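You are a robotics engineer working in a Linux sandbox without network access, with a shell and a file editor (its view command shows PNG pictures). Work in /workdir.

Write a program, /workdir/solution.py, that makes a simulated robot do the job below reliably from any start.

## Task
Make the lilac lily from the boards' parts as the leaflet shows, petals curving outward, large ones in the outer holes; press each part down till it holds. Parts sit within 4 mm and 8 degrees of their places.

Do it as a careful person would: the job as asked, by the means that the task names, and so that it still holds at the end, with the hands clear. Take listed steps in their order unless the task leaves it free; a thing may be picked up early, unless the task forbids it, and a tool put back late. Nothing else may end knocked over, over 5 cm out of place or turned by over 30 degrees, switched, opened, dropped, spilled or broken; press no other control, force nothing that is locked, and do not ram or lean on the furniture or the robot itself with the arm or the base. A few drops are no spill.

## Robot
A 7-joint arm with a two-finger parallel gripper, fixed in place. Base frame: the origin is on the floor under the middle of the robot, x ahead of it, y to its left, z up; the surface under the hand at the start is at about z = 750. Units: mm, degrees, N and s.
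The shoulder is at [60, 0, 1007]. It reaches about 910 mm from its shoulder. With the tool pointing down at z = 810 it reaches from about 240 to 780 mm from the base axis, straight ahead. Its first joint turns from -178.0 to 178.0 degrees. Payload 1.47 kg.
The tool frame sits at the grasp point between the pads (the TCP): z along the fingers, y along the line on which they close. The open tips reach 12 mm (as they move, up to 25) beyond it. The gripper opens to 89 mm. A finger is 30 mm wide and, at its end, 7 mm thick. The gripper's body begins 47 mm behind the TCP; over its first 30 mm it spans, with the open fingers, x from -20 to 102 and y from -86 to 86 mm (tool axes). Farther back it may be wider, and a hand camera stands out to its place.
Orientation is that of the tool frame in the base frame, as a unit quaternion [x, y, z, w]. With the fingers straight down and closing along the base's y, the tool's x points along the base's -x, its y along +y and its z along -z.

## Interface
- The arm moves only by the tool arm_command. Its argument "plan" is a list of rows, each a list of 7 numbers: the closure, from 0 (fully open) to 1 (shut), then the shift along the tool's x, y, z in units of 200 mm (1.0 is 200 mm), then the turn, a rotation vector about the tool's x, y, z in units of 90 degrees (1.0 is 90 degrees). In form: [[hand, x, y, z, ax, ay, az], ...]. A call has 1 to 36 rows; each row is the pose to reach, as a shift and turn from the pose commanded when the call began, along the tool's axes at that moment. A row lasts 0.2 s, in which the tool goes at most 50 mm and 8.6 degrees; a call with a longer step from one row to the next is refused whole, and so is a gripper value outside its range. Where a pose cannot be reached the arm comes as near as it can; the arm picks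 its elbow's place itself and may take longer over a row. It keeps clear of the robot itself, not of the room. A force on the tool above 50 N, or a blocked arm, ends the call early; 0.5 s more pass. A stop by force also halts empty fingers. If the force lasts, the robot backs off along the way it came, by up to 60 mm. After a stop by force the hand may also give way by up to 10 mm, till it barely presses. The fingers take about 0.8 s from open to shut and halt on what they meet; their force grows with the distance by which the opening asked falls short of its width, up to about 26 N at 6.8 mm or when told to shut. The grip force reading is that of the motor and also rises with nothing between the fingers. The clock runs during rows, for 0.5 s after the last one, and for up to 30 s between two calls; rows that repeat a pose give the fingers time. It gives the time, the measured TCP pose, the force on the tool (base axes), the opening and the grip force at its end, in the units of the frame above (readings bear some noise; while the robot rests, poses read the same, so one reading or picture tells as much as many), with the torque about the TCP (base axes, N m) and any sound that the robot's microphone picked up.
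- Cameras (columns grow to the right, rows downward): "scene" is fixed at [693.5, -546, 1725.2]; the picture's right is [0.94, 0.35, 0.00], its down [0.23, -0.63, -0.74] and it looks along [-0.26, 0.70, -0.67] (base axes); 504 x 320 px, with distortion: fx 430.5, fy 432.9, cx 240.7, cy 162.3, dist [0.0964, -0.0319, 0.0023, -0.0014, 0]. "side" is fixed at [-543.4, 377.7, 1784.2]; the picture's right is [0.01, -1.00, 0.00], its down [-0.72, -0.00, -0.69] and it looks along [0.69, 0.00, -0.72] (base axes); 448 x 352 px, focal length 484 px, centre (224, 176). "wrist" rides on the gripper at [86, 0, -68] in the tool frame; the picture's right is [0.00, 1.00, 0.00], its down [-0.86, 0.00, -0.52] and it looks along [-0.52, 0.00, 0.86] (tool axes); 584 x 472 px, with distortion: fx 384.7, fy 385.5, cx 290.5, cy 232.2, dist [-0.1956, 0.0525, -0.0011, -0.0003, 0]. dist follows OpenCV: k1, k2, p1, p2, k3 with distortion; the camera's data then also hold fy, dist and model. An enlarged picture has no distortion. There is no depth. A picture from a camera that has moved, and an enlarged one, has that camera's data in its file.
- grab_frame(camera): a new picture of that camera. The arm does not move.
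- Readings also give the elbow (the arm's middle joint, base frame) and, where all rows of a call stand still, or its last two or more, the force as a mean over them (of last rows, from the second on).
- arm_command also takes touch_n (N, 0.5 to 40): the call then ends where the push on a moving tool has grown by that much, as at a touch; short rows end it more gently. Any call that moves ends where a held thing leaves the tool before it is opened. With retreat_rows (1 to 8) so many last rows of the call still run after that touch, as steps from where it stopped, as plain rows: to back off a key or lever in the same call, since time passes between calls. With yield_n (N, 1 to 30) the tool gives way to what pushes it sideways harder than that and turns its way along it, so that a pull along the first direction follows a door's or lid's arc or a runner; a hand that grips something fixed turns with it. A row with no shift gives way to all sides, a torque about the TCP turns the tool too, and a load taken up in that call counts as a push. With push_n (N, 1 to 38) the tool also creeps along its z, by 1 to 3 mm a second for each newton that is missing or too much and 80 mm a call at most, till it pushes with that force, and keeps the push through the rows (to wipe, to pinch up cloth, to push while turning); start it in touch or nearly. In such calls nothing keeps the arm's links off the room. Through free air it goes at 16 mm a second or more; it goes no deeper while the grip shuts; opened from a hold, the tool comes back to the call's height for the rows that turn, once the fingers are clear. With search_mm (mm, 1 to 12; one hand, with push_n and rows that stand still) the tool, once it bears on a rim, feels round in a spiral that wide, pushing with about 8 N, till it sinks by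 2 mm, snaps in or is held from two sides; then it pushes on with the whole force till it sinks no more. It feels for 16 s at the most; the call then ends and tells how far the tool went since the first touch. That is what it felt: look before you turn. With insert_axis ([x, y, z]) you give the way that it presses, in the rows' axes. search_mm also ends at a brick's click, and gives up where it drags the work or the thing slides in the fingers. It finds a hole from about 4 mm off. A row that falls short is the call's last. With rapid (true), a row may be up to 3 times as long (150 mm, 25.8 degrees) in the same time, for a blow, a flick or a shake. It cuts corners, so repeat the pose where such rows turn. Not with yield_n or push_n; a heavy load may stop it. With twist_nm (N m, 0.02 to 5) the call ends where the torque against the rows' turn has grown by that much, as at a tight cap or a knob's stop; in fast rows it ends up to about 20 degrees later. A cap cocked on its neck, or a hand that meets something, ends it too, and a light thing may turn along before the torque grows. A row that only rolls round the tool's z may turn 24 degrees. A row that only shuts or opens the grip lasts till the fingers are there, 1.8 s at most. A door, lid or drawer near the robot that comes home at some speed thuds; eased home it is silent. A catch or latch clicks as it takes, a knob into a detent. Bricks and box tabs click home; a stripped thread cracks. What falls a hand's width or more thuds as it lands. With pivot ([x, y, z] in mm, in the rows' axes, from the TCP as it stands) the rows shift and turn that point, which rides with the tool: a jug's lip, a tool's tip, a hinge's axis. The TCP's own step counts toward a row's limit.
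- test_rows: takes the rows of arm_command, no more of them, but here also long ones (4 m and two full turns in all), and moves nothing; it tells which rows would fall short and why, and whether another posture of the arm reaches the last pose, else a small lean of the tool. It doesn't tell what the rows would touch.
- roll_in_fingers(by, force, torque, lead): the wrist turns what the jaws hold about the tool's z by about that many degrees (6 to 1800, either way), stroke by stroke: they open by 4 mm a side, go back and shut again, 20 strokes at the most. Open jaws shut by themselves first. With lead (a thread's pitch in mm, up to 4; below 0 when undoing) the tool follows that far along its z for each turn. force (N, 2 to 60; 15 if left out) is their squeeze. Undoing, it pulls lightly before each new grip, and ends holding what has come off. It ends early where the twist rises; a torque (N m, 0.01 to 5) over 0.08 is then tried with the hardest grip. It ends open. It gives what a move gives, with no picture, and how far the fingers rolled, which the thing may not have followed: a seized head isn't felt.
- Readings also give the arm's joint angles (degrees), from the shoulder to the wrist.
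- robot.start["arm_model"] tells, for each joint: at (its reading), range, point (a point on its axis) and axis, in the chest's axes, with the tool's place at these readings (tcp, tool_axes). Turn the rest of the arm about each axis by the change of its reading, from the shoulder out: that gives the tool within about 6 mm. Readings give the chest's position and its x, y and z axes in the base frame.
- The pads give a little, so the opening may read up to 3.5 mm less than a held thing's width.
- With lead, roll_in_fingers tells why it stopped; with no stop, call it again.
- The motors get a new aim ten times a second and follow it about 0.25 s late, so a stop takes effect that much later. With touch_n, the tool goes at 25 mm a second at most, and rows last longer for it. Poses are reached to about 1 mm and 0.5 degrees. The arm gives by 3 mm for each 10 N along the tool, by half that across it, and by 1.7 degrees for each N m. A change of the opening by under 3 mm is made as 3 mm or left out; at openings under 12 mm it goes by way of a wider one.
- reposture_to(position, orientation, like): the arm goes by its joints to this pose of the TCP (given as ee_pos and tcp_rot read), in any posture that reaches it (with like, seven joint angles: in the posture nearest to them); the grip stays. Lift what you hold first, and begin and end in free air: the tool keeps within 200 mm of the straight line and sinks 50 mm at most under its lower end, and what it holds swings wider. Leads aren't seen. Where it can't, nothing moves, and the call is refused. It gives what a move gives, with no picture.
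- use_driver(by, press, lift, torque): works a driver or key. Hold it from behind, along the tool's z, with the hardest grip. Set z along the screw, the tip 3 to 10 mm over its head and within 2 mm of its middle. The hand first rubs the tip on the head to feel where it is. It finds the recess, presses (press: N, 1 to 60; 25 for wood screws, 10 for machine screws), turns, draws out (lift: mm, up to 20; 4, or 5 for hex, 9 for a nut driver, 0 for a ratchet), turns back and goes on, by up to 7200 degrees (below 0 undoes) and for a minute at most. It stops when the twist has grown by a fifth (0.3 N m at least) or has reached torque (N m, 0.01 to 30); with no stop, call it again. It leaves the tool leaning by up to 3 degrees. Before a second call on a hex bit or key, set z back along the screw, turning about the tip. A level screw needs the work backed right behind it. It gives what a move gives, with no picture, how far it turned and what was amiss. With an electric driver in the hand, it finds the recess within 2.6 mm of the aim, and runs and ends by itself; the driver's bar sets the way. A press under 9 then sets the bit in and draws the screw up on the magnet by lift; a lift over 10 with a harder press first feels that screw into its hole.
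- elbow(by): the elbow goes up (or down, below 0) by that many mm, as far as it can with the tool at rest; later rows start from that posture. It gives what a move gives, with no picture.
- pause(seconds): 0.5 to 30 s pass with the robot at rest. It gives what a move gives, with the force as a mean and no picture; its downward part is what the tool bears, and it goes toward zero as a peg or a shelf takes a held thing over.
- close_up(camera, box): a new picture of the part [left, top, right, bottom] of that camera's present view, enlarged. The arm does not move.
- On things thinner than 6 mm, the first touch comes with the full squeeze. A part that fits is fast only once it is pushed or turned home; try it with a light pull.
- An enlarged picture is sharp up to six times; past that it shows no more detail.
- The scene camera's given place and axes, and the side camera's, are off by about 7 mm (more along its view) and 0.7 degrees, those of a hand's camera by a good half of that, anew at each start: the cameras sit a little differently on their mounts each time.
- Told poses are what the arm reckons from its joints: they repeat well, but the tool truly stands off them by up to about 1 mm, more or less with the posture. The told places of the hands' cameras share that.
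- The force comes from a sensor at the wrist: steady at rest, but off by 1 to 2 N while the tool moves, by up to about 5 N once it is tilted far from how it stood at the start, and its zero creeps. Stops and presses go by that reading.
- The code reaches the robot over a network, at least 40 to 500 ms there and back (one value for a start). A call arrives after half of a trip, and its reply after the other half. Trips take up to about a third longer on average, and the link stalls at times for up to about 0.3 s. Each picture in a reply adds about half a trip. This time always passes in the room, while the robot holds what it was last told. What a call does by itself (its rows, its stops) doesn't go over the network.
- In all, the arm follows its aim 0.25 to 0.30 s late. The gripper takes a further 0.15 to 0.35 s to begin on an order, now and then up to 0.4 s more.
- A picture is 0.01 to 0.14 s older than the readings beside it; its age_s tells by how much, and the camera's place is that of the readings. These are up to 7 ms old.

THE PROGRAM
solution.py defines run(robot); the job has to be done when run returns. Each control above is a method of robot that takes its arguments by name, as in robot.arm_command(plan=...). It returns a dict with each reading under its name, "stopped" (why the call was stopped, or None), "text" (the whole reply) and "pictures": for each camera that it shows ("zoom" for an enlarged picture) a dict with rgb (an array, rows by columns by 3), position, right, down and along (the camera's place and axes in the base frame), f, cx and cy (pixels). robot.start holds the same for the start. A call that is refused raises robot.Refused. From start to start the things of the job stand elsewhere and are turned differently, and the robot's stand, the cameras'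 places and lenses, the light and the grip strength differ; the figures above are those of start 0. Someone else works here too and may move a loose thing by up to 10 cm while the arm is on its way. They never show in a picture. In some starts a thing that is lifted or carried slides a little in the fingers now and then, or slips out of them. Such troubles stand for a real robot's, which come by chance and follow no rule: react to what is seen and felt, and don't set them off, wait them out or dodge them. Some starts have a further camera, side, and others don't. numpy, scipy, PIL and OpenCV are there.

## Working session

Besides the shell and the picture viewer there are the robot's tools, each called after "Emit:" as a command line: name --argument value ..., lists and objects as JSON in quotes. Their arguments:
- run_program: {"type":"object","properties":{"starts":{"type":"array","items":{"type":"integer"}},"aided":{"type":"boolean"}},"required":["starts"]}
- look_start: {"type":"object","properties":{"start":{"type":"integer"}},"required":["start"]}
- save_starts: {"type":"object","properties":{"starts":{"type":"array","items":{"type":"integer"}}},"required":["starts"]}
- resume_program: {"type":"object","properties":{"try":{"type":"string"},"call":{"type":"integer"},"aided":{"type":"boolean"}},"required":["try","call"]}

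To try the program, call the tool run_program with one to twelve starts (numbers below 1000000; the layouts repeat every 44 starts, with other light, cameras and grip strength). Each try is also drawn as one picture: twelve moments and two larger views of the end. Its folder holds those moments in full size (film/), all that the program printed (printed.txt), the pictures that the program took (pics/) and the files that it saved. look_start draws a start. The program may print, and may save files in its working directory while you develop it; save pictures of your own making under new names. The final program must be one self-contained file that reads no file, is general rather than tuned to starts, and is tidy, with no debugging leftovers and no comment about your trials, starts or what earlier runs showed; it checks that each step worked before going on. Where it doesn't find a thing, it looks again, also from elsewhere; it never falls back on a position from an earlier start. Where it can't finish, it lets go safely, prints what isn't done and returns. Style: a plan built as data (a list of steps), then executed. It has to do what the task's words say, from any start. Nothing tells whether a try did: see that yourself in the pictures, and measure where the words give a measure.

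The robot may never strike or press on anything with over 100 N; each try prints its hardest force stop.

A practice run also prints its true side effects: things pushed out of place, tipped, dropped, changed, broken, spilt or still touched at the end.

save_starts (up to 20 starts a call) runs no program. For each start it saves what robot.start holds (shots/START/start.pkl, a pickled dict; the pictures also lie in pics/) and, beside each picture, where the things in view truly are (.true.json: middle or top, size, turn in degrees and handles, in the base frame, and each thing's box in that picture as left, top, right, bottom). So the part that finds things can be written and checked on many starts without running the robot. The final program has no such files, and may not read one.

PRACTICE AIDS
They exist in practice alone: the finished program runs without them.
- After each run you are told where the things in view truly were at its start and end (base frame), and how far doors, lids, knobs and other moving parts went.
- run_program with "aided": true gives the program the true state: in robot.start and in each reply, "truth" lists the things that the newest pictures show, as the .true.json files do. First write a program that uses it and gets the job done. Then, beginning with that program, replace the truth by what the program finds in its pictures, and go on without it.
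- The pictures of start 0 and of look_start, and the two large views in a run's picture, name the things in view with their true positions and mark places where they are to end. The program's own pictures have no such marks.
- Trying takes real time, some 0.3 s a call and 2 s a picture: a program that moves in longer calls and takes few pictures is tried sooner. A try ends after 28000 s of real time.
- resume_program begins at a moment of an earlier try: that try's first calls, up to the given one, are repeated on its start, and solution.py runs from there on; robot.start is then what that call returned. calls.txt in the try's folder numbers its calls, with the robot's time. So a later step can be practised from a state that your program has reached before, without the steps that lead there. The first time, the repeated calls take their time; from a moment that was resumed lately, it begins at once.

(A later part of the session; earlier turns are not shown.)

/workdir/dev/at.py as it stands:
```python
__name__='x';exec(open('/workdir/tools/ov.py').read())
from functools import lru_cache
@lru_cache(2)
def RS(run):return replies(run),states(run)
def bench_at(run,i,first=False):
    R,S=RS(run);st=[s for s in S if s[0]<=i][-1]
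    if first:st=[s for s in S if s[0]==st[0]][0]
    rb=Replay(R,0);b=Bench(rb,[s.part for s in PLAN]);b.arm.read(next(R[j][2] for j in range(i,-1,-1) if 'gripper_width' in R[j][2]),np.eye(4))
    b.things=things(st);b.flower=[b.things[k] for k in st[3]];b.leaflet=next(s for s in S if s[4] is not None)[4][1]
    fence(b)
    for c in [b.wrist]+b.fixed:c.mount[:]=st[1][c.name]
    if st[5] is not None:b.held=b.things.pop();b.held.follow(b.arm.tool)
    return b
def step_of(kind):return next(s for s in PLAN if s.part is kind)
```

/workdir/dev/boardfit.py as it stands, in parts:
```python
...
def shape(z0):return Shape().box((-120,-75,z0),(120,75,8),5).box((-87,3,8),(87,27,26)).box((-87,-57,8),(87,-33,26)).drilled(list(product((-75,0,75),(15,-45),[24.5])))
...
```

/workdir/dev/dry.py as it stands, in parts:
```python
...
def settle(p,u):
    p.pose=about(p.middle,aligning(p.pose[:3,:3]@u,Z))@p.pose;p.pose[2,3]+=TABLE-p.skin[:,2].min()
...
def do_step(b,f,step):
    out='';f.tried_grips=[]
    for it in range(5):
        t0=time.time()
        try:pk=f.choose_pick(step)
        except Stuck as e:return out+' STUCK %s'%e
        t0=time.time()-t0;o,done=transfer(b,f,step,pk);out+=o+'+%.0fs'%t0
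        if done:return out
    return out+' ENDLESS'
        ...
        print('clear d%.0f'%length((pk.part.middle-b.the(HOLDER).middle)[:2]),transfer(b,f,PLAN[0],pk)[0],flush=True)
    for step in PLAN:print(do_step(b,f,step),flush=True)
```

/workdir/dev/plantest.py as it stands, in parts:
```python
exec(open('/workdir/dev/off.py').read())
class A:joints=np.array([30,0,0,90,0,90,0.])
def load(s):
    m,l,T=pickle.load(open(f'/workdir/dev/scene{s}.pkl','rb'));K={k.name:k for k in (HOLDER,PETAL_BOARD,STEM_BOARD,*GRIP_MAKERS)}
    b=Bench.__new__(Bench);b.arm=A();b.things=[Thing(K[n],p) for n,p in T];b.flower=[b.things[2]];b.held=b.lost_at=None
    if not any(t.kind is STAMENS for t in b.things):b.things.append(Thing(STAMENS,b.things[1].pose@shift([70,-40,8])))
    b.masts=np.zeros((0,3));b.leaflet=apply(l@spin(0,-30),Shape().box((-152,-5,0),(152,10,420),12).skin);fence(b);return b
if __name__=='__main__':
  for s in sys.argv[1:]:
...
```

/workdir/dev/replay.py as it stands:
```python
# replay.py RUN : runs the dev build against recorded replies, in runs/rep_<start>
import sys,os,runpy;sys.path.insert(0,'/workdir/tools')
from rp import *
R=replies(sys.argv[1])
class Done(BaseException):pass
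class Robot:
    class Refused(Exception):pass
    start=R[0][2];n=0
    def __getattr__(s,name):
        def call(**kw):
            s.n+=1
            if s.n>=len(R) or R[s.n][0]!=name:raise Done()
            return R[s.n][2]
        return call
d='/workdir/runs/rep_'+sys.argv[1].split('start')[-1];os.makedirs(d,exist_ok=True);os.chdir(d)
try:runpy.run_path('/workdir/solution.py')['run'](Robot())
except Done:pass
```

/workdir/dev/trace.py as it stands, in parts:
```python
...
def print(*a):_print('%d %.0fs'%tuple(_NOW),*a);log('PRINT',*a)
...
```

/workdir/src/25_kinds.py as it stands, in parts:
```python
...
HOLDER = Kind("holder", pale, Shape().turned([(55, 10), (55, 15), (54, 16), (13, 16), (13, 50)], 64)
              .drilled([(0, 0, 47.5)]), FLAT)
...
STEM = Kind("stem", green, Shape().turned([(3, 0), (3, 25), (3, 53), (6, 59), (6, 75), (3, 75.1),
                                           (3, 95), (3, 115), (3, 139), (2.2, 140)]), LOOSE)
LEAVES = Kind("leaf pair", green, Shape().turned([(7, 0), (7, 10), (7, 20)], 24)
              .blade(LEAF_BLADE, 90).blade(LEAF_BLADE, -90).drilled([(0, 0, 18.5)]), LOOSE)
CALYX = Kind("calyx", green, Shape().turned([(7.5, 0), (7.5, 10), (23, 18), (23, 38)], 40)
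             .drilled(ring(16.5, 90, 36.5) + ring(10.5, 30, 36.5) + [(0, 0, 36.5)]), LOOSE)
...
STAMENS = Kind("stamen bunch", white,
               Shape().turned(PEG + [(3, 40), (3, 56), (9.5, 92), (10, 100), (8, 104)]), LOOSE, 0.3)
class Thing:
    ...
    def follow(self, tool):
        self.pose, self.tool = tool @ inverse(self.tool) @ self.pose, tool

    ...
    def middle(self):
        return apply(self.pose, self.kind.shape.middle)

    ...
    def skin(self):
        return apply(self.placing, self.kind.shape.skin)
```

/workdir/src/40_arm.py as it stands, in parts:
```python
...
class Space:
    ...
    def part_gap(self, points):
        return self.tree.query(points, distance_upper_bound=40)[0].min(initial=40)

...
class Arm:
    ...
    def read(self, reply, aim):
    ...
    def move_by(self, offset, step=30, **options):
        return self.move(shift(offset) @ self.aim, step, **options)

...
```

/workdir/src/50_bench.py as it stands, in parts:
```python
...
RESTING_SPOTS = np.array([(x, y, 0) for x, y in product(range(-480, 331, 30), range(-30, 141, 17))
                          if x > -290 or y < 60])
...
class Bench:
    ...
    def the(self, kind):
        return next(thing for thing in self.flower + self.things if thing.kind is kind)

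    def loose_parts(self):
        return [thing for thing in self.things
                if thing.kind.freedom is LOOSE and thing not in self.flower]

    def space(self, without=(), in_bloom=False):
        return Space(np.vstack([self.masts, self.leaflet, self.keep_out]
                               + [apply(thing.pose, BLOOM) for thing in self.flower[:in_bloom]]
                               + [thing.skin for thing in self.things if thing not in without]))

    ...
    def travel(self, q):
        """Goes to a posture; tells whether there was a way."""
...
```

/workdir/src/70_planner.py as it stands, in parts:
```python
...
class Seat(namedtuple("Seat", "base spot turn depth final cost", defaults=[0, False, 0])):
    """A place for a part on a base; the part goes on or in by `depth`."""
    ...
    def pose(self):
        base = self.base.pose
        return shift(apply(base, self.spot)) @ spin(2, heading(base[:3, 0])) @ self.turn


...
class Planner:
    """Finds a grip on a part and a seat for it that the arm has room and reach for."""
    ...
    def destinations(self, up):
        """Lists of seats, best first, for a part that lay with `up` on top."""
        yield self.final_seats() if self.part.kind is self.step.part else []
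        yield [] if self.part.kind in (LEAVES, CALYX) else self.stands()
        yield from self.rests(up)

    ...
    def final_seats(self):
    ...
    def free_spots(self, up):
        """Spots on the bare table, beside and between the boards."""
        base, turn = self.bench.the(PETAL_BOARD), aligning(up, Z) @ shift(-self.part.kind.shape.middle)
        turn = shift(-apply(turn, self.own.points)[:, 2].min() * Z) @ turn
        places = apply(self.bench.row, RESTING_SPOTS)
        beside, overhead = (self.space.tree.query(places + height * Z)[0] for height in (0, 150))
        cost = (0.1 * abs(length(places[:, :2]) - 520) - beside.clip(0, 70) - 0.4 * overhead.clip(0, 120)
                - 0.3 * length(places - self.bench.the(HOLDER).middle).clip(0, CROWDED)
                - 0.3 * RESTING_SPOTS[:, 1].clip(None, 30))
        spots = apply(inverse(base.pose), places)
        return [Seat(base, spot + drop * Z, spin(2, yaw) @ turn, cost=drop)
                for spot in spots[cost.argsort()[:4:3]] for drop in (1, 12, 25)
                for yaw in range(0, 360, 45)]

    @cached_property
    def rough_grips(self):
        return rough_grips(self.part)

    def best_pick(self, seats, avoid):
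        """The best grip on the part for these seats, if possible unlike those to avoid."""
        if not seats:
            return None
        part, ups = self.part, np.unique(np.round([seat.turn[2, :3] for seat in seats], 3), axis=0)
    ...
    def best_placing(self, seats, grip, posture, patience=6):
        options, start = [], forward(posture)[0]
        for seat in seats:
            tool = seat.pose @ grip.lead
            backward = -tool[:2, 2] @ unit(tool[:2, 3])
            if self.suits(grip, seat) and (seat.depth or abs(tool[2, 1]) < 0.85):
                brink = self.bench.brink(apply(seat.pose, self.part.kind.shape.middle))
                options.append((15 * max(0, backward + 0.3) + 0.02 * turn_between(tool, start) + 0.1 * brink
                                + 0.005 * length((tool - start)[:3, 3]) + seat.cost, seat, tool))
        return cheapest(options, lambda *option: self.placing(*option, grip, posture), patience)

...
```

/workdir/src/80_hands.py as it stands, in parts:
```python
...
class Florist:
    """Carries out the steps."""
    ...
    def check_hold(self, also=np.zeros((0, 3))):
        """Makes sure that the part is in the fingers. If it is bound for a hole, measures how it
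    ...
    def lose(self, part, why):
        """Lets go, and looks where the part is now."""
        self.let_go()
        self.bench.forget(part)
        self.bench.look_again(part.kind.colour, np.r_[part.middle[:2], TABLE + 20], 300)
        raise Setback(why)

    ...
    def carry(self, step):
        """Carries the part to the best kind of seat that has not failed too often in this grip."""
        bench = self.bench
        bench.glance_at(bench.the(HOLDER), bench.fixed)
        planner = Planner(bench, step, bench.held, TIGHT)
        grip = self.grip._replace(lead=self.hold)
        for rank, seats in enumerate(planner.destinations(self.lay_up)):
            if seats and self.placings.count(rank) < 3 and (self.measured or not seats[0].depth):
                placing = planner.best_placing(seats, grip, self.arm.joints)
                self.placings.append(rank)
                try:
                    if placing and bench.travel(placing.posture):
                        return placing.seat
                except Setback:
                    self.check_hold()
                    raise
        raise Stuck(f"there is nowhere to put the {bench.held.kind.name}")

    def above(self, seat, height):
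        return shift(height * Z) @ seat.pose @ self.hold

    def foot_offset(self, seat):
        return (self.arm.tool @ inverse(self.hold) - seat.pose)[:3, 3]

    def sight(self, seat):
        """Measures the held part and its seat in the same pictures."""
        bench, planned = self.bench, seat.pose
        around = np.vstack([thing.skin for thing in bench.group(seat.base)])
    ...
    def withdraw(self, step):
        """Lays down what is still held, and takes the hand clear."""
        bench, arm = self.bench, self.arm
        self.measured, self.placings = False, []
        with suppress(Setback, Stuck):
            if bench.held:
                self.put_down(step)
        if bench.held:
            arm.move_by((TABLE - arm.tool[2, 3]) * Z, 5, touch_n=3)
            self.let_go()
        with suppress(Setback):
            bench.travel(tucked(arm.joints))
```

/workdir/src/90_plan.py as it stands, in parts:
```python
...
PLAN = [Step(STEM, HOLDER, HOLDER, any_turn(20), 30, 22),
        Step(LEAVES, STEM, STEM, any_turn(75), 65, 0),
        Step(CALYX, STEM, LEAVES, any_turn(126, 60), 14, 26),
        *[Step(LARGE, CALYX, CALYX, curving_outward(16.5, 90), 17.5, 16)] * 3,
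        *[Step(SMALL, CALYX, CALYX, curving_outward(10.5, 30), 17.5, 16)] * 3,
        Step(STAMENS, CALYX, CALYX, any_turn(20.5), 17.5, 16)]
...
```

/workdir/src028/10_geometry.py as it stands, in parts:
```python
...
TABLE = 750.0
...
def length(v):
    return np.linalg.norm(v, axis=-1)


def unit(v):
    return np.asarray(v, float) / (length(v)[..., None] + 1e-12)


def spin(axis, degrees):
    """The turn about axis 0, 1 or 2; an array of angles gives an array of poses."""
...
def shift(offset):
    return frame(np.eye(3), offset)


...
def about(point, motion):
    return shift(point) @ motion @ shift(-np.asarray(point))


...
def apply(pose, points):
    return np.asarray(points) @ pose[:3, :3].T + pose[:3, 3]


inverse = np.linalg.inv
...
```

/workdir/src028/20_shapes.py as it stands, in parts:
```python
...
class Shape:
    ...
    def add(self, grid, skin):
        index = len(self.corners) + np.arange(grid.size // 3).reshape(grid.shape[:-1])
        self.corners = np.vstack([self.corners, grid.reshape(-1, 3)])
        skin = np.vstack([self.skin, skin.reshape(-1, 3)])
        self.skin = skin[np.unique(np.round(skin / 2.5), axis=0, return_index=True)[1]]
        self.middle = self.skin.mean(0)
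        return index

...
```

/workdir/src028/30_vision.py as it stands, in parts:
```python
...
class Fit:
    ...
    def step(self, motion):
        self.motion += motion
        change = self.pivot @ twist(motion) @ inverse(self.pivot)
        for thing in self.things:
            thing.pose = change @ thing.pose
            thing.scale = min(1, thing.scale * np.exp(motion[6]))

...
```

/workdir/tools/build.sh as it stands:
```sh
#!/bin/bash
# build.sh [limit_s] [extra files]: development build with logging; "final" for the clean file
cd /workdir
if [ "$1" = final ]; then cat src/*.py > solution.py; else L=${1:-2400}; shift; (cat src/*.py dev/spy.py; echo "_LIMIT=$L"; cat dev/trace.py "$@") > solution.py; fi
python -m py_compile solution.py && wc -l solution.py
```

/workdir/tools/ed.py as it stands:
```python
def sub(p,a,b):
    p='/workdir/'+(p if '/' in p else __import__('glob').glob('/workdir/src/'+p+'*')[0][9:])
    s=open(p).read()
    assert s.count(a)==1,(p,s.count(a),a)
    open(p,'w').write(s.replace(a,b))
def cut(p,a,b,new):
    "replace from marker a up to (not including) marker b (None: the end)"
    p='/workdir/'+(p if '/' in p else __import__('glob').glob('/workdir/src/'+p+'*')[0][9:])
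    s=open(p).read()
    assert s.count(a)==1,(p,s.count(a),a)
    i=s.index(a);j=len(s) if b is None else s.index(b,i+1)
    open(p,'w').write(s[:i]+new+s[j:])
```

```bash
cd /workdir && PYTHONPATH=tools python - <<'E'
from ed import *
cut('70','        return [Seat(base, spot + drop * Z','    @cached_property','''        seats = [Seat(base, spot + drop * Z, spin(2, yaw) @ turn, cost=drop)
                 for spot in spots[cost.argsort()[:4:3]] for drop in (1, 12, 25) for yaw in range(0, 360, 45)]
        return [seat._replace(cost=seat.cost + 25 * max(0, self.foot_first(seat.pose) + 0.4))
                for seat in seats]

    def foot_first(self, pose):
        """How much a part's foot points at the robot; so laid, it is hard to grip for standing it up."""
        return unit(pose[:3, :3] @ self.part.kind.shape.middle)[:2] @ unit(pose[:2, 3])

''')
sub('70','+ 0.005 * length((tool - start)[:3, 3])','+ 0.015 * length((tool - start)[:3, 3])')
E
sed -i 's/        t0=time.time()\n        try:pk/XX/' dev/dry.py; python - <<'E'
s=open('/workdir/dev/dry.py').read()
s=s.replace("    out='';f.tried_grips=[]\n","    out='';f.tried_grips=[]\n    if not any(p.kind is step.part for p in b.loose_parts()):return 'missing'\n")
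s=s.replace("print(do_step(b,f,step),flush=True)","print(brief(do_step(b,f,step)),end='',flush=True)").replace("if __name__","def brief(o):return o+'\\n' if any(k in o for k in('rest','NO','STUCK','END')) else ''\nif __name__")
open('/workdir/dev/dry.py','w').write(s)
E
sed -i 's/joints=np.array(\[30,0,0,90,0,90,0.\])/joints=np.array([30,-20,0,105,0,95,0.])/' dev/plantest.py
export OMP_NUM_THREADS=1; timeout 560 python dev/dry.py 17 7 24 13 28 > /tmp/a.txt 2>&1 & timeout 560 python dev/dry.py 0 4 6 10 19 23 > /tmp/b.txt 2>&1; wait; cat /tmp/a.txt /tmp/b.txt | cut -c1-260
```

```text
  File "/workdir/dev/dry.py", line 2
    exec(open('/workdir/dev/plantest.py').read().split("def brief(o):return o+'\n' if any(k in o for k in('rest','NO','STUCK','END')) else ''
                                                       ^
SyntaxError: unterminated string literal (detected at line 2)
  File "/workdir/dev/dry.py", line 2
    exec(open('/workdir/dev/plantest.py').read().split("def brief(o):return o+'\n' if any(k in o for k in('rest','NO','STUCK','END')) else ''
                                                       ^
SyntaxError: unterminated string literal (detected at line 2)
```

```bash
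cd /workdir && python - <<'E'
s=open('/workdir/dev/dry.py').read().split('\n')
s[1:3]=["exec(open('/workdir/dev/plantest.py').read().split('if __'+'name__')[0])"]
open('/workdir/dev/dry.py','w').write('\n'.join(s))
E
export OMP_NUM_THREADS=1; timeout 560 python dev/dry.py 17 7 24 13 28 > /tmp/a.txt 2>&1 & timeout 560 python dev/dry.py 0 4 6 10 19 23 > /tmp/b.txt 2>&1; wait; cat /tmp/a.txt /tmp/b.txt | cut -c1-260
```

```text
== 17 holder at 452
clear d172  | small c81 g54 w8 t25 way1 >rest[-312.  172.] t25 way2 hz49 0s
clear d223  | large c36 g26 w6 t0 way1 >rest[-534.   64.] t7 way3 hz0 1s
 | small c53 g4 w11F t1 way2 >rest[-471.   90.] t33 way1 hz0 0s+3s | small c68 g6 w12F t32 way1 >peta t55 way1 hz0 0s+1s | small c62 g21 w27 t15 way1 >HOME t15 way2 hz14 1s+1s
== 7 holder at 706
 | small c73 g31 w11 t38 way2 >rest[-462.   70.] t36 way2 hz23 0s+3s | small c66 g6 w12F t32 way2 >peta t55 way3 hz0 1s+0s | small c54 g32 w27 t0 way1 >HOME t0 way1 hz0 0s+1s
== 24 holder at 631
 | small c95 g25 w13F t19 way2 >rest[-491.   71.] t41 way2 hz20 0s+2s | small c68 g10 w12F t36 way2 >peta t56 way3 hz0 1s+1s | small c53 g21 w27 t15 way1 >HOME t15 way2 hz0 0s+1s
 | small c47 g37 w8 t0 way1 >rest[-440.   90.] t2 way1 hz4 0s+2s | small c62 g6 w12F t32 way2 >peta t55 way1 hz0 0s+0s | small c63 g30 w27 t0 way1 >HOME t0 way2 hz0 0s+1s
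== 13 holder at 622
clear d220  | large c35 g26 w6 t0 way1 >rest[-535.   46.] t15 way2 hz0 0s
clear d144  | small c49 g0 w10F t12 way2 >rest[-173.  192.] t34 way1 hz0 0s
 | small c72 g10 w12F t36 wayNONE >peta t56 way3 hz0 1s+2s | small c54 g10 w27 t30 way2 >HOME t30 way2 hz0 0s+1s
 | small c70 g58 w12 t0 way2 >rest[-532.   -4.] t5 way1 hz11 0s+2s | small c59 g6 w12F t32 way1 >peta t55 way2 hz0 0s+0s | small c64 g30 w27 t0 way1 >HOME t0 way2 hz0 0s+1s
== 28 holder at 562
 | small c59 g34 w6 t0 way2 >rest[-446.   91.] t3 way1 hz0 0s+5s | small c60 g6 w12F t32 way2 >peta t55 way1 hz0 0s+0s | small c62 g16 w27 t30 way1 >HOME t30 way2 hz0 0s+1s
== 0 holder at 527
clear d174  | large c35 g26 w6 t0 way1 >rest[-505.   28.] t13 way2 hz0 0s
 | large c40 g27 w7 t0 way1 >rest[-501.   17.] t2 way1 hz0 0s+1s | large c62 g0 w13F t31 way2 >peta t59 way2 hz0 1s+0s | large c30 g0 w37 t0 way2 >HOME t0 way3 hz27 1s+0s
== 4 holder at 703
 | leaf  c87 g39 w18 t30 way1 >rest[-480.   38.] t16 way2 hz0 0s+1s | leaf  c18 g0 w14 t1 way1 >HOME t0 way2 hz0 0s+0s
 | large c118 g27 w7 t56 way2 >rest[-518.   96.] t64 way2 hz8 1s+2s | large c69 g0 w13F t31 way2 >peta t59 way2 hz0 1s+0s | large c21 g0 w37 t15 way2 >HOME t15 way2 hz0 0s+0s
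 | small c79 g29 w9 t30 way2 >rest[-505.   52.] t44 way3 hz46 1s+3s | small c73 g10 w12F t36 way1 >peta t56 way2 hz0 0s+1s | small c55 g30 w27 t0 way1 >HOME t0 way3 hz4 1s+1s
 | small c60 g14 w9F t3 way2 >rest[-445.   90.] t32 way1 hz0 0s+2s | small c64 g6 w12F t32 way1 >peta t55 way1 hz0 0s+0s | small c59 g32 w27 t0 way1 >HOME t0 way1 hz0 0s+1s
== 6 holder at 613
clear d207  | large c32 g24 w4 t0 way1 >rest[-256.  169.] t10 way1 hz0 0s
 | large c123 g26 w6 t56 way2 >rest[-536.   27.] t67 way3 hz67 0s+2s | large c73 g0 w13F t31 way2 >peta t59 way2 hz0 1s+1s | large c16 g0 w37 t0 way1 >HOME t0 way2 hz0 0s+0s
 | small c47 g29 w9 t0 way1 >rest[-481.   81.] t6 way2 hz40 0s+3s | small c72 g6 w12F t32 way3 >peta t55 way3 hz0 1s+1s | small c56 g21 w27 t15 way1 >HOME t15 way2 hz0 0s+1s
 | small c74 g62 w11 t0 way2 >rest[-491.   72.] t6 way1 hz0 0s+1s | small c73 g6 w12F t32 way1 >peta t55 way2 hz4 0s+2s | small c60 g21 w27 t15 way1 >HOME t15 way2 hz0 0s+1s
== 10 holder at 529
clear d210  | small c53 g0 w10F t11 way1 >rest[-272.  193.] t34 way2 hz21 0s
== 19 holder at 429
 | small c63 g35 w11 t25 way1 >rest[-502.   27.] t25 way1 hz14 0s+6s | small c65 g10 w12F t36 way2 >peta t56 way2 hz13 1s+3s | small c66 g30 w27 t0 way1 >HOME t0 way3 hz39 1s+3s
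 | small c99 g29 w9 t56 way1 >rest[-531.   45.] t52 way2 hz59 1s+3s | small c62 g10 w12F t36 way1 >peta t56 way2 hz2 0s+3s | small c67 g30 w27 t0 way1 >HOME t0 way3 hz43 1s+3s
== 23 holder at 451
clear d180  | large c47 g28 w8 t0 way1 >rest[-504.   55.] t5 way1 hz0 0s
clear d227  | small c51 g6 w12F t27 way1 >rest[-287.  163.] t27 way2 hz66 0s
 | leaf  c105 g59 w9 t38 way1 >rest[300. 140.] t28 way1 hz0 0s+2s | leaf  c16 g0 w14 t0 way1 >HOME t0 way1 hz0 0s+0s
 | large c31 g3 w12F t2 way1 >rest[-438.  110.] t13 way1 hz0 0s+9s | large c81 g0 w13F t31 way1 >peta t59 way1 hz4 0s+1s | large c22 g0 w37 t0 way2 >HOME t0 way1 hz7 0s+0s
 | large c62 g0 w12F t29 way1 >rest[-408.   90.] t42 way1 hz65 0s+2s | large c71 g0 w13F t31 way1 >peta t59 way1 hz5 0s+0s | large c26 g0 w37 t0 way2 >HOME t0 way3 hz7 1s+0s
```

```bash
cd /workdir && cat > dev/drydrop.py <<'E'
"dry run of recoveries: python dev/drydrop.py seed scenes"
exec(open('/workdir/dev/dry.py').read().split('if __'+'name__')[0])
from scipy.spatial import ConvexHull
def stable(kind):
    c=kind.shape.corners;H=ConvexHull(c);m=kind.shape.middle;out=[]
    for s,e in zip(H.simplices,H.equations):
        p=m-(e[:3]@m+e[3])*e[:3];w=np.linalg.lstsq(np.vstack([c[s].T,np.ones(3)]),np.r_[p,1],rcond=None)[0]
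        if w.min()>-1e-3:out.append(-e[:3])
    return np.array(out)
rng=np.random.default_rng(int(sys.argv[1]))
UPS={STEM:[(1,0,-.04),(0,1,.05)],STAMENS:[(1,0,.08),(0,1,.08)],CALYX:[(0,0,-1),(1,0,0),(.76,0,.65)],LEAVES:[(0,0,-1),(0,.97,.25),(0,.8,-.6),(0,.3,-.95)]}
if sys.argv[1]=='0':print(np.unique(np.round(stable(LEAVES),1),axis=0).tolist())
for s in sys.argv[2:]:
  for kind,ups in UPS.items():
    for u in ups:
        b=load(s);f=Florist(b);step=next(x for x in PLAN if x.part is kind)
        for st in PLAN[:PLAN.index(step)]:
            p=next((p for p in b.loose_parts() if p.kind is st.part),None)
            if p:p.pose=Planner(b,st,p).final_seats()[0].pose;b.flower.append(p)
        p=b.the(kind);a0=p.middle;sp=b.space([p])
        while 1:
            p.pose=shift(a0+(b.the(HOLDER).middle-a0)*rng.random()+rng.normal(0,40,3))@spin(2,360*rng.random())@shift(-kind.shape.middle);settle(p,np.add(u,1e-3));p.pose=about(p.middle,spin(2,360*rng.random()))@p.pose
            if sp.part_gap(p.skin)>5 and sp.part_gap(p.skin+[0,0,8])>3 and apply(inverse(b.row),p.middle)[1]>-110:break
        print(s,u,'d%.0f r%.0f ff%.1f'%(length((p.middle-b.the(HOLDER).middle)[:2]),length(p.middle[:2]),Planner(b,step,p).foot_first(p.pose)),do_step(b,f,step),flush=True)
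E
export OMP_NUM_THREADS=1; timeout 560 python dev/drydrop.py 0 17 7 > /tmp/a.txt 2>&1 & timeout 560 python dev/drydrop.py 1 24 19 > /tmp/b.txt 2>&1; wait; cat /tmp/a.txt /tmp/b.txt | cut -c1-300
```

```text
[[-0.0, -1.0, 0.2], [-0.0, -0.0, -1.0], [0.0, 0.0, 1.0], [-0.0, 1.0, 0.2]]
17 (1, 0, -0.04) d83 r458 ff0.9  | stem c89 g33 w11 t27 way1 >HOME t65 way1 hz0 0s+0s
17 (0, 1, 0.05) d119 r482 ff0.6  | stem c69 g33 w12 t32 way1 >HOME t55 way1 hz0 0s+0s
17 (1, 0, 0.08) d130 r449 ff-0.8  | stame c64 g36 w16 t0 way2 >rest[-476.   68.] t0 way3 hz0 0s+2s | stame c65 g18 w20 t30 way1 >HOME t55 way3 hz4 1s+0s
17 (0, 1, 0.08) d146 r487 ff-0.6  | stame c58 g22 w20 t40 way2 >HOME t45 way4 hz3 1s+0s
17 (0, 0, -1) d122 r447 ff0.0  | calyx c107 g35 w15 t25 way1 >rest[-498.   39.] t65 way3 hz6 2s+2s | calyx c40 g0 w46 t45 way2 >HOME t45 way2 hz3 1s+0s
17 (1, 0, 0) d103 r372 ff-1.0  | calyx c76 g0 w46 t15 way2 >HOME t90 way2 hz3 0s+0s
17 (0.76, 0, 0.65) d138 r479 ff0.6  | calyx c20 g0 w46 t35 way1 >HOME t15 way2 hz0 0s+0s
17 (0, 0, -1) d130 r552 ff0.0  | leaf  c80 g0 w15 t30 way1 >rest[-491.   45.] t66 way3 hz17 2s+2s | leaf  c46 g4 w15 t54 way3 >HOME t30 way2 hz4 1s+0s
17 (0, 0.97, 0.25) d108 r501 ff-0.4  | leaf  c88 g27 w7 t25 way1 >rest[-480.   55.] t52 way3 hz0 1s+2s | leaf  c18 g0 w14 t0 way1 >HOME t0 way2 hz0 0s+0s
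17 (0, 0.8, -0.6) d457 r721 ff0.8  | leaf  c101 g47 w27 t0 way1 >rest[-491.   45.] t59 way4 hz81 2s+2s | leaf  c119 g34 w9F t15 way1 >HOME t78 way3 hz0 2s+1s
17 (0, 0.3, -0.95) d109 r457 ff0.1  | leaf  c161 g80 w29 t50 way1 >rest[-495.   56.] t61 way4 hz19 2s+3s | leaf  c118 g34 w9F t15 way1 >HOME t78 way3 hz0 1s+1s
7 (1, 0, -0.04) d91 r643 ff-0.1  | stem c77 g33 w11 t27 way1 >HOME t65 way2 hz0 0s+0s
7 (0, 1, 0.05) d86 r630 ff-0.3  | stem c67 g33 w12 t32 way1 >HOME t55 way2 hz0 0s+0s
7 (1, 0, 0.08) d146 r698 ff0.1  | stame c56 g18 w20 t30 way1 >HOME t55 way4 hz0 1s+0s
7 (0, 1, 0.08) d117 r644 ff-0.3  | stame c60 g18 w20 t30 way1 >HOME t55 way5 hz0 1s+0s
7 (0, 0, -1) d155 r704 ff0.0  | calyx c105 g36 w15 t25 way1 >rest[-497.  -13.] t66 way3 hz0 1s+2s | calyx c42 g0 w46 t30 way2 >HOME t60 way2 hz0 0s+0s
7 (1, 0, 0) d260 r758 ff0.1  | calyx c44 g6 w46 t33 way1 >HOME t60 way2 hz0 0s+0s
7 (0.76, 0, 0.65) d314 r788 ff0.4  | calyx c30 g0 w46 t12 way1 >HOME t45 way1 hz0 0s+0s
7 (0, 0, -1) d117 r661 ff-0.0  | leaf  c70 g0 w15 t30 way1 >rest[-491.   -7.] t66 way3 hz0 1s+2s | leaf  c82 g37 w17 t25 way2 >rest[-480.   21.] t59 way2 hz0 0s+1s | leaf  c19 g0 w14 t0 way2 >HOME t0 way1 hz0 0s+0s
7 (0, 0.97, 0.25) d74 r652 ff0.4  | leaf  c104 g49 w13 t25 way1 >rest[-480.   21.] t50 way3 hz5 1s+2s | leaf  c19 g0 w14 t0 way1 >HOME t0 way2 hz0 0s+0s
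7 (0, 0.8, -0.6) d154 r699 ff-0.2  | leaf  c68 g29 w9F t14 way1 >rest[-495.   21.] t14 way2 hz0 0s+2s | leaf  c115 g34 w9F t15 way1 >HOME t78 way2 hz0 0s+0s
7 (0, 0.3, -0.95) d139 r703 ff-0.2  | leaf  c166 g78 w39 t50 way1 >rest[-470.   31.] t51 way2 hz0 0s+3s | leaf  c118 g34 w9F t15 way1 >HOME t78 way2 hz0 0s+0s
24 (1, 0, -0.04) d107 r673 ff-1.0  | stem c85 g33 w11 t27 way1 >HOME t65 way2 hz0 0s+0s
24 (0, 1, 0.05) d163 r716 ff-0.9  | stem c66 g33 w12 t32 way1 >HOME t55 way2 hz0 0s+0s
24 (1, 0, 0.08) d97 r662 ff1.0  | stame c84 g48 w27 t25 way2 NOWAY NOWHERE+2s | stame c93 g27 w7 t30 wayNONE >rest[-513.   45.] t31 way4 hz7 2s+2s | stame c50 g0 w20 t40 way1 >HOME t45 way2 hz0 0s+0s
24 (0, 1, 0.08) d104 r547 ff0.5  | stame c59 g18 w20 t30 way2 >HOME t55 way3 hz0 1s+0s
24 (0, 0, -1) d153 r709 ff0.0  | calyx c107 g35 w15 t25 way1 >rest[-469.   23.] t65 way3 hz5 1s+2s | calyx c42 g0 w46 t30 way2 >HOME t60 way2 hz0 0s+0s
24 (1, 0, 0) d97 r678 ff-1.0  | calyx c43 g6 w46 t33 way1 >HOME t60 way3 hz0 1s+0s
24 (0.76, 0, 0.65) d194 r695 ff-0.4  | calyx c23 g0 w46 t22 way1 >HOME t30 way2 hz0 0s+0s
24 (0, 0, -1) d190 r716 ff-0.0  | leaf  c69 g0 w15 t30 way1 >rest[-462.   29.] t66 way3 hz6 2s+2s | leaf  c45 g4 w15 t54 way2 >HOME t30 way1 hz0 0s+0s
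24 (0, 0.97, 0.25) d94 r537 ff-0.8  | leaf  c91 g29 w9 t25 way1 >rest[-450.   38.] t51 way2 hz0 1s+2s | leaf  c19 g0 w14 t0 way1 >HOME t0 way2 hz0 0s+0s
24 (0, 0.8, -0.6) d166 r714 ff0.4  | leaf  c74 g29 w9F t14 way1 >rest[-439.   47.] t14 way3 hz0 1s+2s | leaf  c116 g34 w9F t15 way1 >HOME t78 way3 hz0 1s+0s
24 (0, 0.3, -0.95) d111 r701 ff-0.3  | leaf  c96 g37 w17 t50 way1 >rest[-438.   47.] t46 way2 hz0 0s+3s | leaf  c48 g4 w15 t54 way2 >HOME t30 way2 hz0 1s+0s
19 (1, 0, -0.04) d95 r465 ff0.8  | stem c85 g33 w11 t27 way1 >HOME t65 way1 hz2 0s+0s
19 (0, 1, 0.05) d81 r427 ff1.0  | stem c80 g33 w12 t32 way1 >HOME t55 way1 hz1 0s+0s
19 (1, 0, 0.08) d82 r469 ff-0.6  | stame c111 g40 w20 t50 way2 >rest[-543.   63.] t50 way3 hz0 1s+2s | stame c67 g18 w20 t30 way1 >HOME t55 way2 hz31 1s+1s
19 (0, 1, 0.08) d90 r418 ff0.7  | stame c114 g76 w26 t25 way3 >rest[-513.   46.] t25 way4 hz19 1s+2s | stame c67 g18 w20 t30 way1 >HOME t55 way2 hz31 0s+2s
19 (0, 0, -1) d89 r461 ff0.0  | calyx c107 g35 w15 t25 way1 NOWAY >rest[300. 140.] t25 way2 hz0 2s+1s | calyx c124 g35 w15 t25 way1 NOWAY >rest[300. 140.] t25 way1 hz0 1s+2s | calyx c103 g38 w15 t25 way1 >rest[315. 121.] t66 way2 hz0 0s+2s | calyx c42 g0 w46 t30 way2 >HOME t60 way1 hz0 0s+0s
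19 (1, 0, 0) d78 r505 ff-1.0  | calyx c135 g69 w16 t50 way2 >rest[300. 140.] t49 way2 hz0 0s+1s | calyx c13 g0 w46 t0 way1 >HOME t0 way1 hz0 0s+0s
19 (0.76, 0, 0.65) d197 r467 ff-0.6  | calyx c28 g0 w46 t34 way1 >HOME t15 way2 hz12 0s+0s
19 (0, 0, -1) d101 r441 ff-0.0  | leaf  c59 g0 w15 t30 way2 >rest[309. 128.] t66 way2 hz1 0s+2s | leaf  c91 g39 w16 t25 way2 >rest[300. 140.] t59 way2 hz0 0s+1s | leaf  c16 g0 w14 t0 way2 >HOME t0 way1 hz0 0s+0s
19 (0, 0.97, 0.25) d73 r501 ff-1.0  | leaf  c87 g27 w7 t25 way2 >rest[300. 140.] t53 way2 hz0 0s+1s | leaf  c17 g0 w14 t0 way1 >HOME t0 way1 hz0 0s+0s
19 (0, 0.8, -0.6) d92 r425 ff0.3  | leaf  c76 g24 w9F t14 way1 >rest[291. 152.] t14 way1 hz2 0s+3s | leaf  c118 g34 w9F t15 way1 >HOME t78 way2 hz0 1s+0s
19 (0, 0.3, -0.95) d283 r681 ff-0.3  | leaf  c67 g4 w15 t34 way2 >rest[309. 128.] t66 way1 hz0 0s+3s | leaf  c96 g39 w19 t25 way2 >rest[300. 140.] t59 way2 hz0 1s+1s | leaf  c16 g0 w14 t0 way2 >HOME t0 way1 hz0 0s+0s
```

```bash
cd /workdir && cat > /tmp/r.py <<'E'
exec(open('/workdir/dev/at.py').read())
from collections import Counter
R,S=RS('028_start10')
print(Counter((n,tuple(r.get('pictures',{})) if isinstance(r,dict) else 'ref') for n,k,r in R))
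for n,k,r in R[36:42]:print(n,r['text'][:600])
E
python /tmp/r.py; du -sh runs; df -h /workdir | tail -1
```

```text
Counter({('close_up', ('zoom',)): 505, ('arm_command', ()): 387, ('reposture_to', ()): 105, ('start', ('scene', 'wrist', 'side')): 1})
arm_command time_s: 61.1
ee_pos: [468.0, -156.5, 903.9]
tcp_rot: [0.935, -0.354, 0.013, 0.002]
ft_force: [0.1, -0.2, 0.0]
wrist_torque: [0.03, 0.02, 0.0]
gripper_width: 6.1
gripper_force: 26.8
joint angles: [-18.1, -2.7, -2.8, 131.4, -0.6, 49.8, 21.0]
elbow: [95.9, -14.0, 1302.0]
joints allow a turn about the tool's z of: [150.0, -190.0]
chest position: [0.1, -0.0, 1007.1]
chest axes: [[1.0, 0.0, 0.0], [0.0, 1.0, 0.0], [0.0, 0.0, 1.0]]
arm_command time_s: 63.0
ee_pos: [468.0, -156.1, 952.0]
tcp_rot: [0.935, -0.354, 0.013, 0.002]
ft_force: [0.2, 0.0, 0.1]
wrist_torque: [0.0, 0.03, 0.0]
gripper_width: 6.1
gripper_force: 27.2
joint angles: [-17.9, -6.3, -2.8, 126.8, -0.7, 58.0, 21.2]
elbow: [77.9, -9.0, 1303.8]
joints allow a turn about the tool's z of: [150.0, -200.0]
chest position: [0.1, -0.0, 1007.1]
chest axes: [[1.0, 0.0, 0.0], [0.0, 1.0, 0.0], [0.0, 0.0, 1.0]]
close_up 1.40 times; it has an f, cx and cy of its own
close_up 6.02 times; it has an f, cx and cy of its own
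close_up 5.97 times; it has an f, cx and cy of its own
close_up 2.91 times; it has an f, cx and cy of its own
5.8G	runs
/dev/vda        252G  7.3G   74G   9% /
```

```bash
cd /workdir && PYTHONPATH=tools python - <<'E'
from ed import *
sub('70','''                - 0.3 * RESTING_SPOTS[:, 1].clip(None, 30))''','''                - 0.3 * RESTING_SPOTS[:, 1].clip(None, 30) + 0.03 * length(places - self.part.middle))''')
cut('80','''        for rank, seats in enumerate(planner.destinations''','    def above(self','''        for rank, seats in enumerate(planner.destinations(self.lay_up)):
            while seats and self.placings.count(rank) < 3 and (self.measured or not seats[0].depth):
                self.placings.append(rank)
                placing = planner.best_placing(seats, grip, self.arm.joints)
                if not placing:
                    break
                try:
                    if bench.travel(placing.posture):
                        return placing.seat
                except Setback:
                    self.check_hold()
                    raise
                seats = [seat for seat in seats if seat is not placing.seat]
        self.set_down()
        self.lose(bench.held, "there was nowhere to take it")

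    def set_down(self):
        """Lowers the held part till it rests on something."""
        self.arm.move_by((TABLE + 2 - self.bench.held.skin[:, 2].min()) * Z, 5, touch_n=3)

''')
sub('80','''            arm.move_by((TABLE - arm.tool[2, 3]) * Z, 5, touch_n=3)
''','''            self.set_down()
''')
sub('80','''        """Lowers the held part till it rests on something."""
        self.arm.move_by((TABLE + 2 - self.bench.held.skin[:, 2].min()) * Z, 5, touch_n=3)''','''        """Lowers the held part till it rests on something."""
        arm, part = self.arm, self.bench.held
        part.follow(arm.tool)
        arm.move_by((TABLE + 2 - part.skin[:, 2].min()) * Z, 5, touch_n=3)''')
E
tools/build.sh 1800; OMP_NUM_THREADS=1 timeout 300 python dev/replay.py 028_start17 2>&1 | tail -8
```

```text
2092 solution.py
```

Emit:
run_program --starts '[16,8,29,4]' --aided true

```text
start 16: the program ran to its end; ended at 1069 s after 805 calls; force stops 0; side effects: none; picture: runs/030_start16/film.png
truly, at the start (base frame, mm): iron stem holder middle [508.0, 300.0, 775.0], turned 45.0 degrees; green leaf pair middle [744.0, 105.0, 770.0], turned 85.0 degrees; large lily petal middle [316.0, 421.0, 777.0], turned -137.0 degrees; large lily petal middle [381.0, 460.0, 778.0], turned -92.0 degrees; large lily petal middle [236.0, 395.0, 754.0], turned 65.0 degrees; small lily petal middle [381.0, 350.0, 767.0], turned -147.0 degrees; small lily petal middle [276.0, 568.0, 757.0], turned -32.0 degrees; small lily petal middle [435.0, 370.0, 761.0], turned 149.0 degrees; taped lily stem middle [615.0, 232.0, 828.0], turned -53.0 degrees; green lily calyx middle [569.0, 148.0, 777.0], turned 68.0 degrees; white lily stamen bunch middle [650.0, 63.0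, 811.0], turned -53.0 degrees; petal board middle [338.0, 441.0, 763.0], turned -38.0 degrees
truly, at the end (base frame, mm): iron stem holder middle [508.0, 300.0, 775.0], turned 45.0 degrees; green leaf pair middle [507.0, 301.0, 857.0], turned 76.0 degrees; large lily petal middle [541.0, 336.0, 955.0], turned -43.0 degrees; large lily petal middle [461.0, 313.0, 955.0], turned 75.0 degrees; large lily petal middle [521.0, 253.0, 955.0], turned -164.0 degrees; small lily petal middle [501.0, 327.0, 961.0], turned 16.0 degrees; small lily petal middle [489.0, 281.0, 961.0], turned 136.0 degrees; small lily petal middle [534.0, 294.0, 961.0], turned -103.0 degrees; taped lily stem middle [508.0, 300.0, 840.0], turned -52.0 degrees; green lily calyx middle [508.0, 300.0, 915.0], turned 76.0 degrees; white lily stamen bunch middle [508.0, 300.0, 970.0], turned -60.0 degrees; stem board middle [641.0, 144.0, 768.0], turned -53.0 degrees
383 517s large petal: it was not where it had been seen
561 750s small petal: it is not in the fingers
803 1069s The lily is complete.

start 8: the program ran to its end; ended at 411 s after 342 calls; force stops 0; side effects: none; picture: runs/030_start8/film.png
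truly, at the start (base frame, mm): iron stem holder middle [434.0, 435.0, 775.0], turned -47.0 degrees; green leaf pair middle [549.0, 123.0, 770.0], turned -146.0 degrees; large lily petal middle [47.0, 480.0, 756.0], turned -23.0 degrees; large lily petal middle [201.0, 603.0, 760.0], turned 135.0 degrees; large lily petal middle [260.0, 493.0, 796.0], turned -46.0 degrees; small lily petal middle [315.0, 475.0, 757.0], turned 140.0 degrees; small lily petal middle [237.0, 607.0, 768.0], turned 86.0 degrees; small lily petal middle [129.0, 418.0, 753.0], turned -110.0 degrees; taped lily stem middle [536.0, 252.0, 828.0], turned -33.0 degrees; green lily calyx middle [405.0, 262.0, 769.0], turned 86.0 degrees; white lily stamen bunch middle [626.0, 104.0, 811.0], turned -33.0 degrees; stem board middle [590.0, 177.0, 768.0], turned -33.0 degrees
truly, at the end (base frame, mm): iron stem holder middle [434.0, 435.0, 775.0], turned -47.0 degrees; green leaf pair middle [434.0, 435.0, 857.0], turned -148.0 degrees; large lily petal middle [45.0, 479.0, 755.0], turned -21.0 degrees; large lily petal middle [385.0, 433.0, 955.0], turned 92.0 degrees; large lily petal middle [460.0, 394.0, 955.0], turned -147.0 degrees; small lily petal middle [21.0, 656.0, 753.0], turned 140.0 degrees; small lily petal middle [237.0, 607.0, 768.0], turned 86.0 degrees; small lily petal middle [129.0, 418.0, 753.0], turned -110.0 degrees; taped lily stem middle [434.0, 435.0, 840.0], turned -25.0 degrees; green lily calyx middle [434.0, 435.0, 915.0], turned 92.0 degrees; white lily stamen bunch middle [626.0, 104.0, 811.0], turned -33.0 degrees; stem board middle [590.0, 177.0, 768.0], turned -33.0 degrees
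truly, parts that move: glue gun trigger turns from 0 (shut) to 22 (open) degrees: -0 at the start, -0 to -0 on the way, -0 at the end
340 409s no large petal could be found
341 411s Not done: large petal, small petal, small petal, small petal, stamen bunch

start 29: the program ran to its end; ended at 1052 s after 981 calls; force stops 0; side effects: none; picture: runs/030_start29/film.png
truly, at the start (base frame, mm): iron stem holder middle [428.0, 377.0, 775.0], turned -39.0 degrees; green leaf pair middle [624.0, 149.0, 762.0], turned 104.0 degrees; large lily petal middle [21.0, 445.0, 755.0], turned 4.0 degrees; large lily petal middle [197.0, 455.0, 796.0], turned -50.0 degrees; large lily petal middle [300.0, 365.0, 757.0], turned -29.0 degrees; small lily petal middle [194.0, 525.0, 757.0], turned 133.0 degrees; small lily petal middle [131.0, 572.0, 753.0], turned -83.0 degrees; small lily petal middle [69.0, 385.0, 757.0], turned 12.0 degrees; taped lily stem middle [438.0, 208.0, 828.0], turned -41.0 degrees; green lily calyx middle [544.0, 272.0, 769.0], turned 109.0 degrees; white lily stamen bunch middle [508.0, 50.0, 811.0], turned -41.0 degrees; petal board middle [160.0, 425.0, 763.0], turned -50.0 degrees; lily leaflet middle [529.0, 587.0, 926.0], turned -46.0 degrees; stem board middle [481.0, 126.0, 768.0], turned -41.0 degrees
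truly, at the end (base frame, mm): iron stem holder middle [430.0, 382.0, 775.0], turned -34.0 degrees; green leaf pair middle [430.0, 382.0, 857.0], turned 109.0 degrees; large lily petal middle [418.0, 334.0, 955.0], turned 164.0 degrees; large lily petal middle [476.0, 398.0, 955.0], turned -71.0 degrees; large lily petal middle [393.0, 414.0, 955.0], turned 48.0 degrees; small lily petal middle [434.0, 409.0, 961.0], turned -8.0 degrees; small lily petal middle [451.0, 364.0, 961.0], turned -131.0 degrees; small lily petal middle [404.0, 372.0, 961.0], turned 110.0 degrees; taped lily stem middle [430.0, 382.0, 840.0], turned -36.0 degrees; green lily calyx middle [430.0, 382.0, 915.0], turned 170.0 degrees; white lily stamen bunch middle [430.0, 382.0, 970.0], turned -11.0 degrees; lily leaflet middle [529.0, 587.0, 926.0], turned -46.0 degrees; petal board middle [159.0, 418.0, 763.0], turned -48.0 degrees
truly, parts that move: glue gun switch turns from -12 (shut) to 12 (open) degrees: 12 at the start, 12 to 12 on the way, 12 at the end
194 221s large petal: it did not snap in
200 224s large petal: it sits askew in the fingers
434 494s large petal: the arm was stopped on its way
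485 552s small petal: it was not where it had been seen
661 738s small petal: it was not where it had been seen
802 885s small petal: it is not in the fingers
966 1052s The lily is complete.

start 4: the program ran to its end; ended at 935 s after 750 calls; force stops 0; side effects: none; picture: runs/030_start4/film.png
truly, at the start (base frame, mm): iron stem holder middle [631.0, 309.0, 775.0], turned 133.0 degrees; green leaf pair middle [882.0, 77.0, 762.0], turned 106.0 degrees; large lily petal middle [344.0, 566.0, 777.0], turned -51.0 degrees; large lily petal middle [395.0, 431.0, 796.0], turned -43.0 degrees; large lily petal middle [452.0, 346.0, 760.0], turned 1.0 degrees; small lily petal middle [205.0, 418.0, 757.0], turned -54.0 degrees; small lily petal middle [300.0, 310.0, 768.0], turned 50.0 degrees; small lily petal middle [287.0, 467.0, 758.0], turned -129.0 degrees; taped lily stem middle [686.0, 139.0, 828.0], turned -45.0 degrees; green lily calyx middle [725.0, 52.0, 777.0], turned 92.0 degrees; white lily stamen bunch middle [744.0, -24.0, 811.0], turned -45.0 degrees; stem board middle [723.0, 54.0, 768.0], turned -45.0 degrees
truly, at the end (base frame, mm): iron stem holder middle [632.0, 310.0, 775.0], turned 133.0 degrees; green leaf pair middle [631.0, 309.0, 857.0], turned 36.0 degrees; large lily petal middle [653.0, 353.0, 955.0], turned -26.0 degrees; large lily petal middle [583.0, 306.0, 955.0], turned 94.0 degrees; large lily petal middle [659.0, 269.0, 955.0], turned -146.0 degrees; small lily petal middle [617.0, 332.0, 961.0], turned 33.0 degrees; small lily petal middle [659.0, 312.0, 961.0], turned -84.0 degrees; small lily petal middle [620.0, 285.0, 961.0], turned 154.0 degrees; taped lily stem middle [632.0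, 310.0, 840.0], turned -37.0 degrees; green lily calyx middle [632.0, 310.0, 915.0], turned 95.0 degrees; white lily stamen bunch middle [632.0, 310.0, 970.0], turned 12.0 degrees; petal board middle [358.0, 397.0, 763.0], turned -43.0 degrees
truly, parts that move: glue gun trigger turns from 0 (shut) to 22 (open) degrees: -0 at the start, -0 to -0 on the way, -0 at the end; glue gun switch turns from -12 (shut) to 12 (open) degrees: 12 at the start, 12 to 12 on the way, 12 at the end
433 541s small petal: it did not find the hole
746 935s The lily is complete.
```

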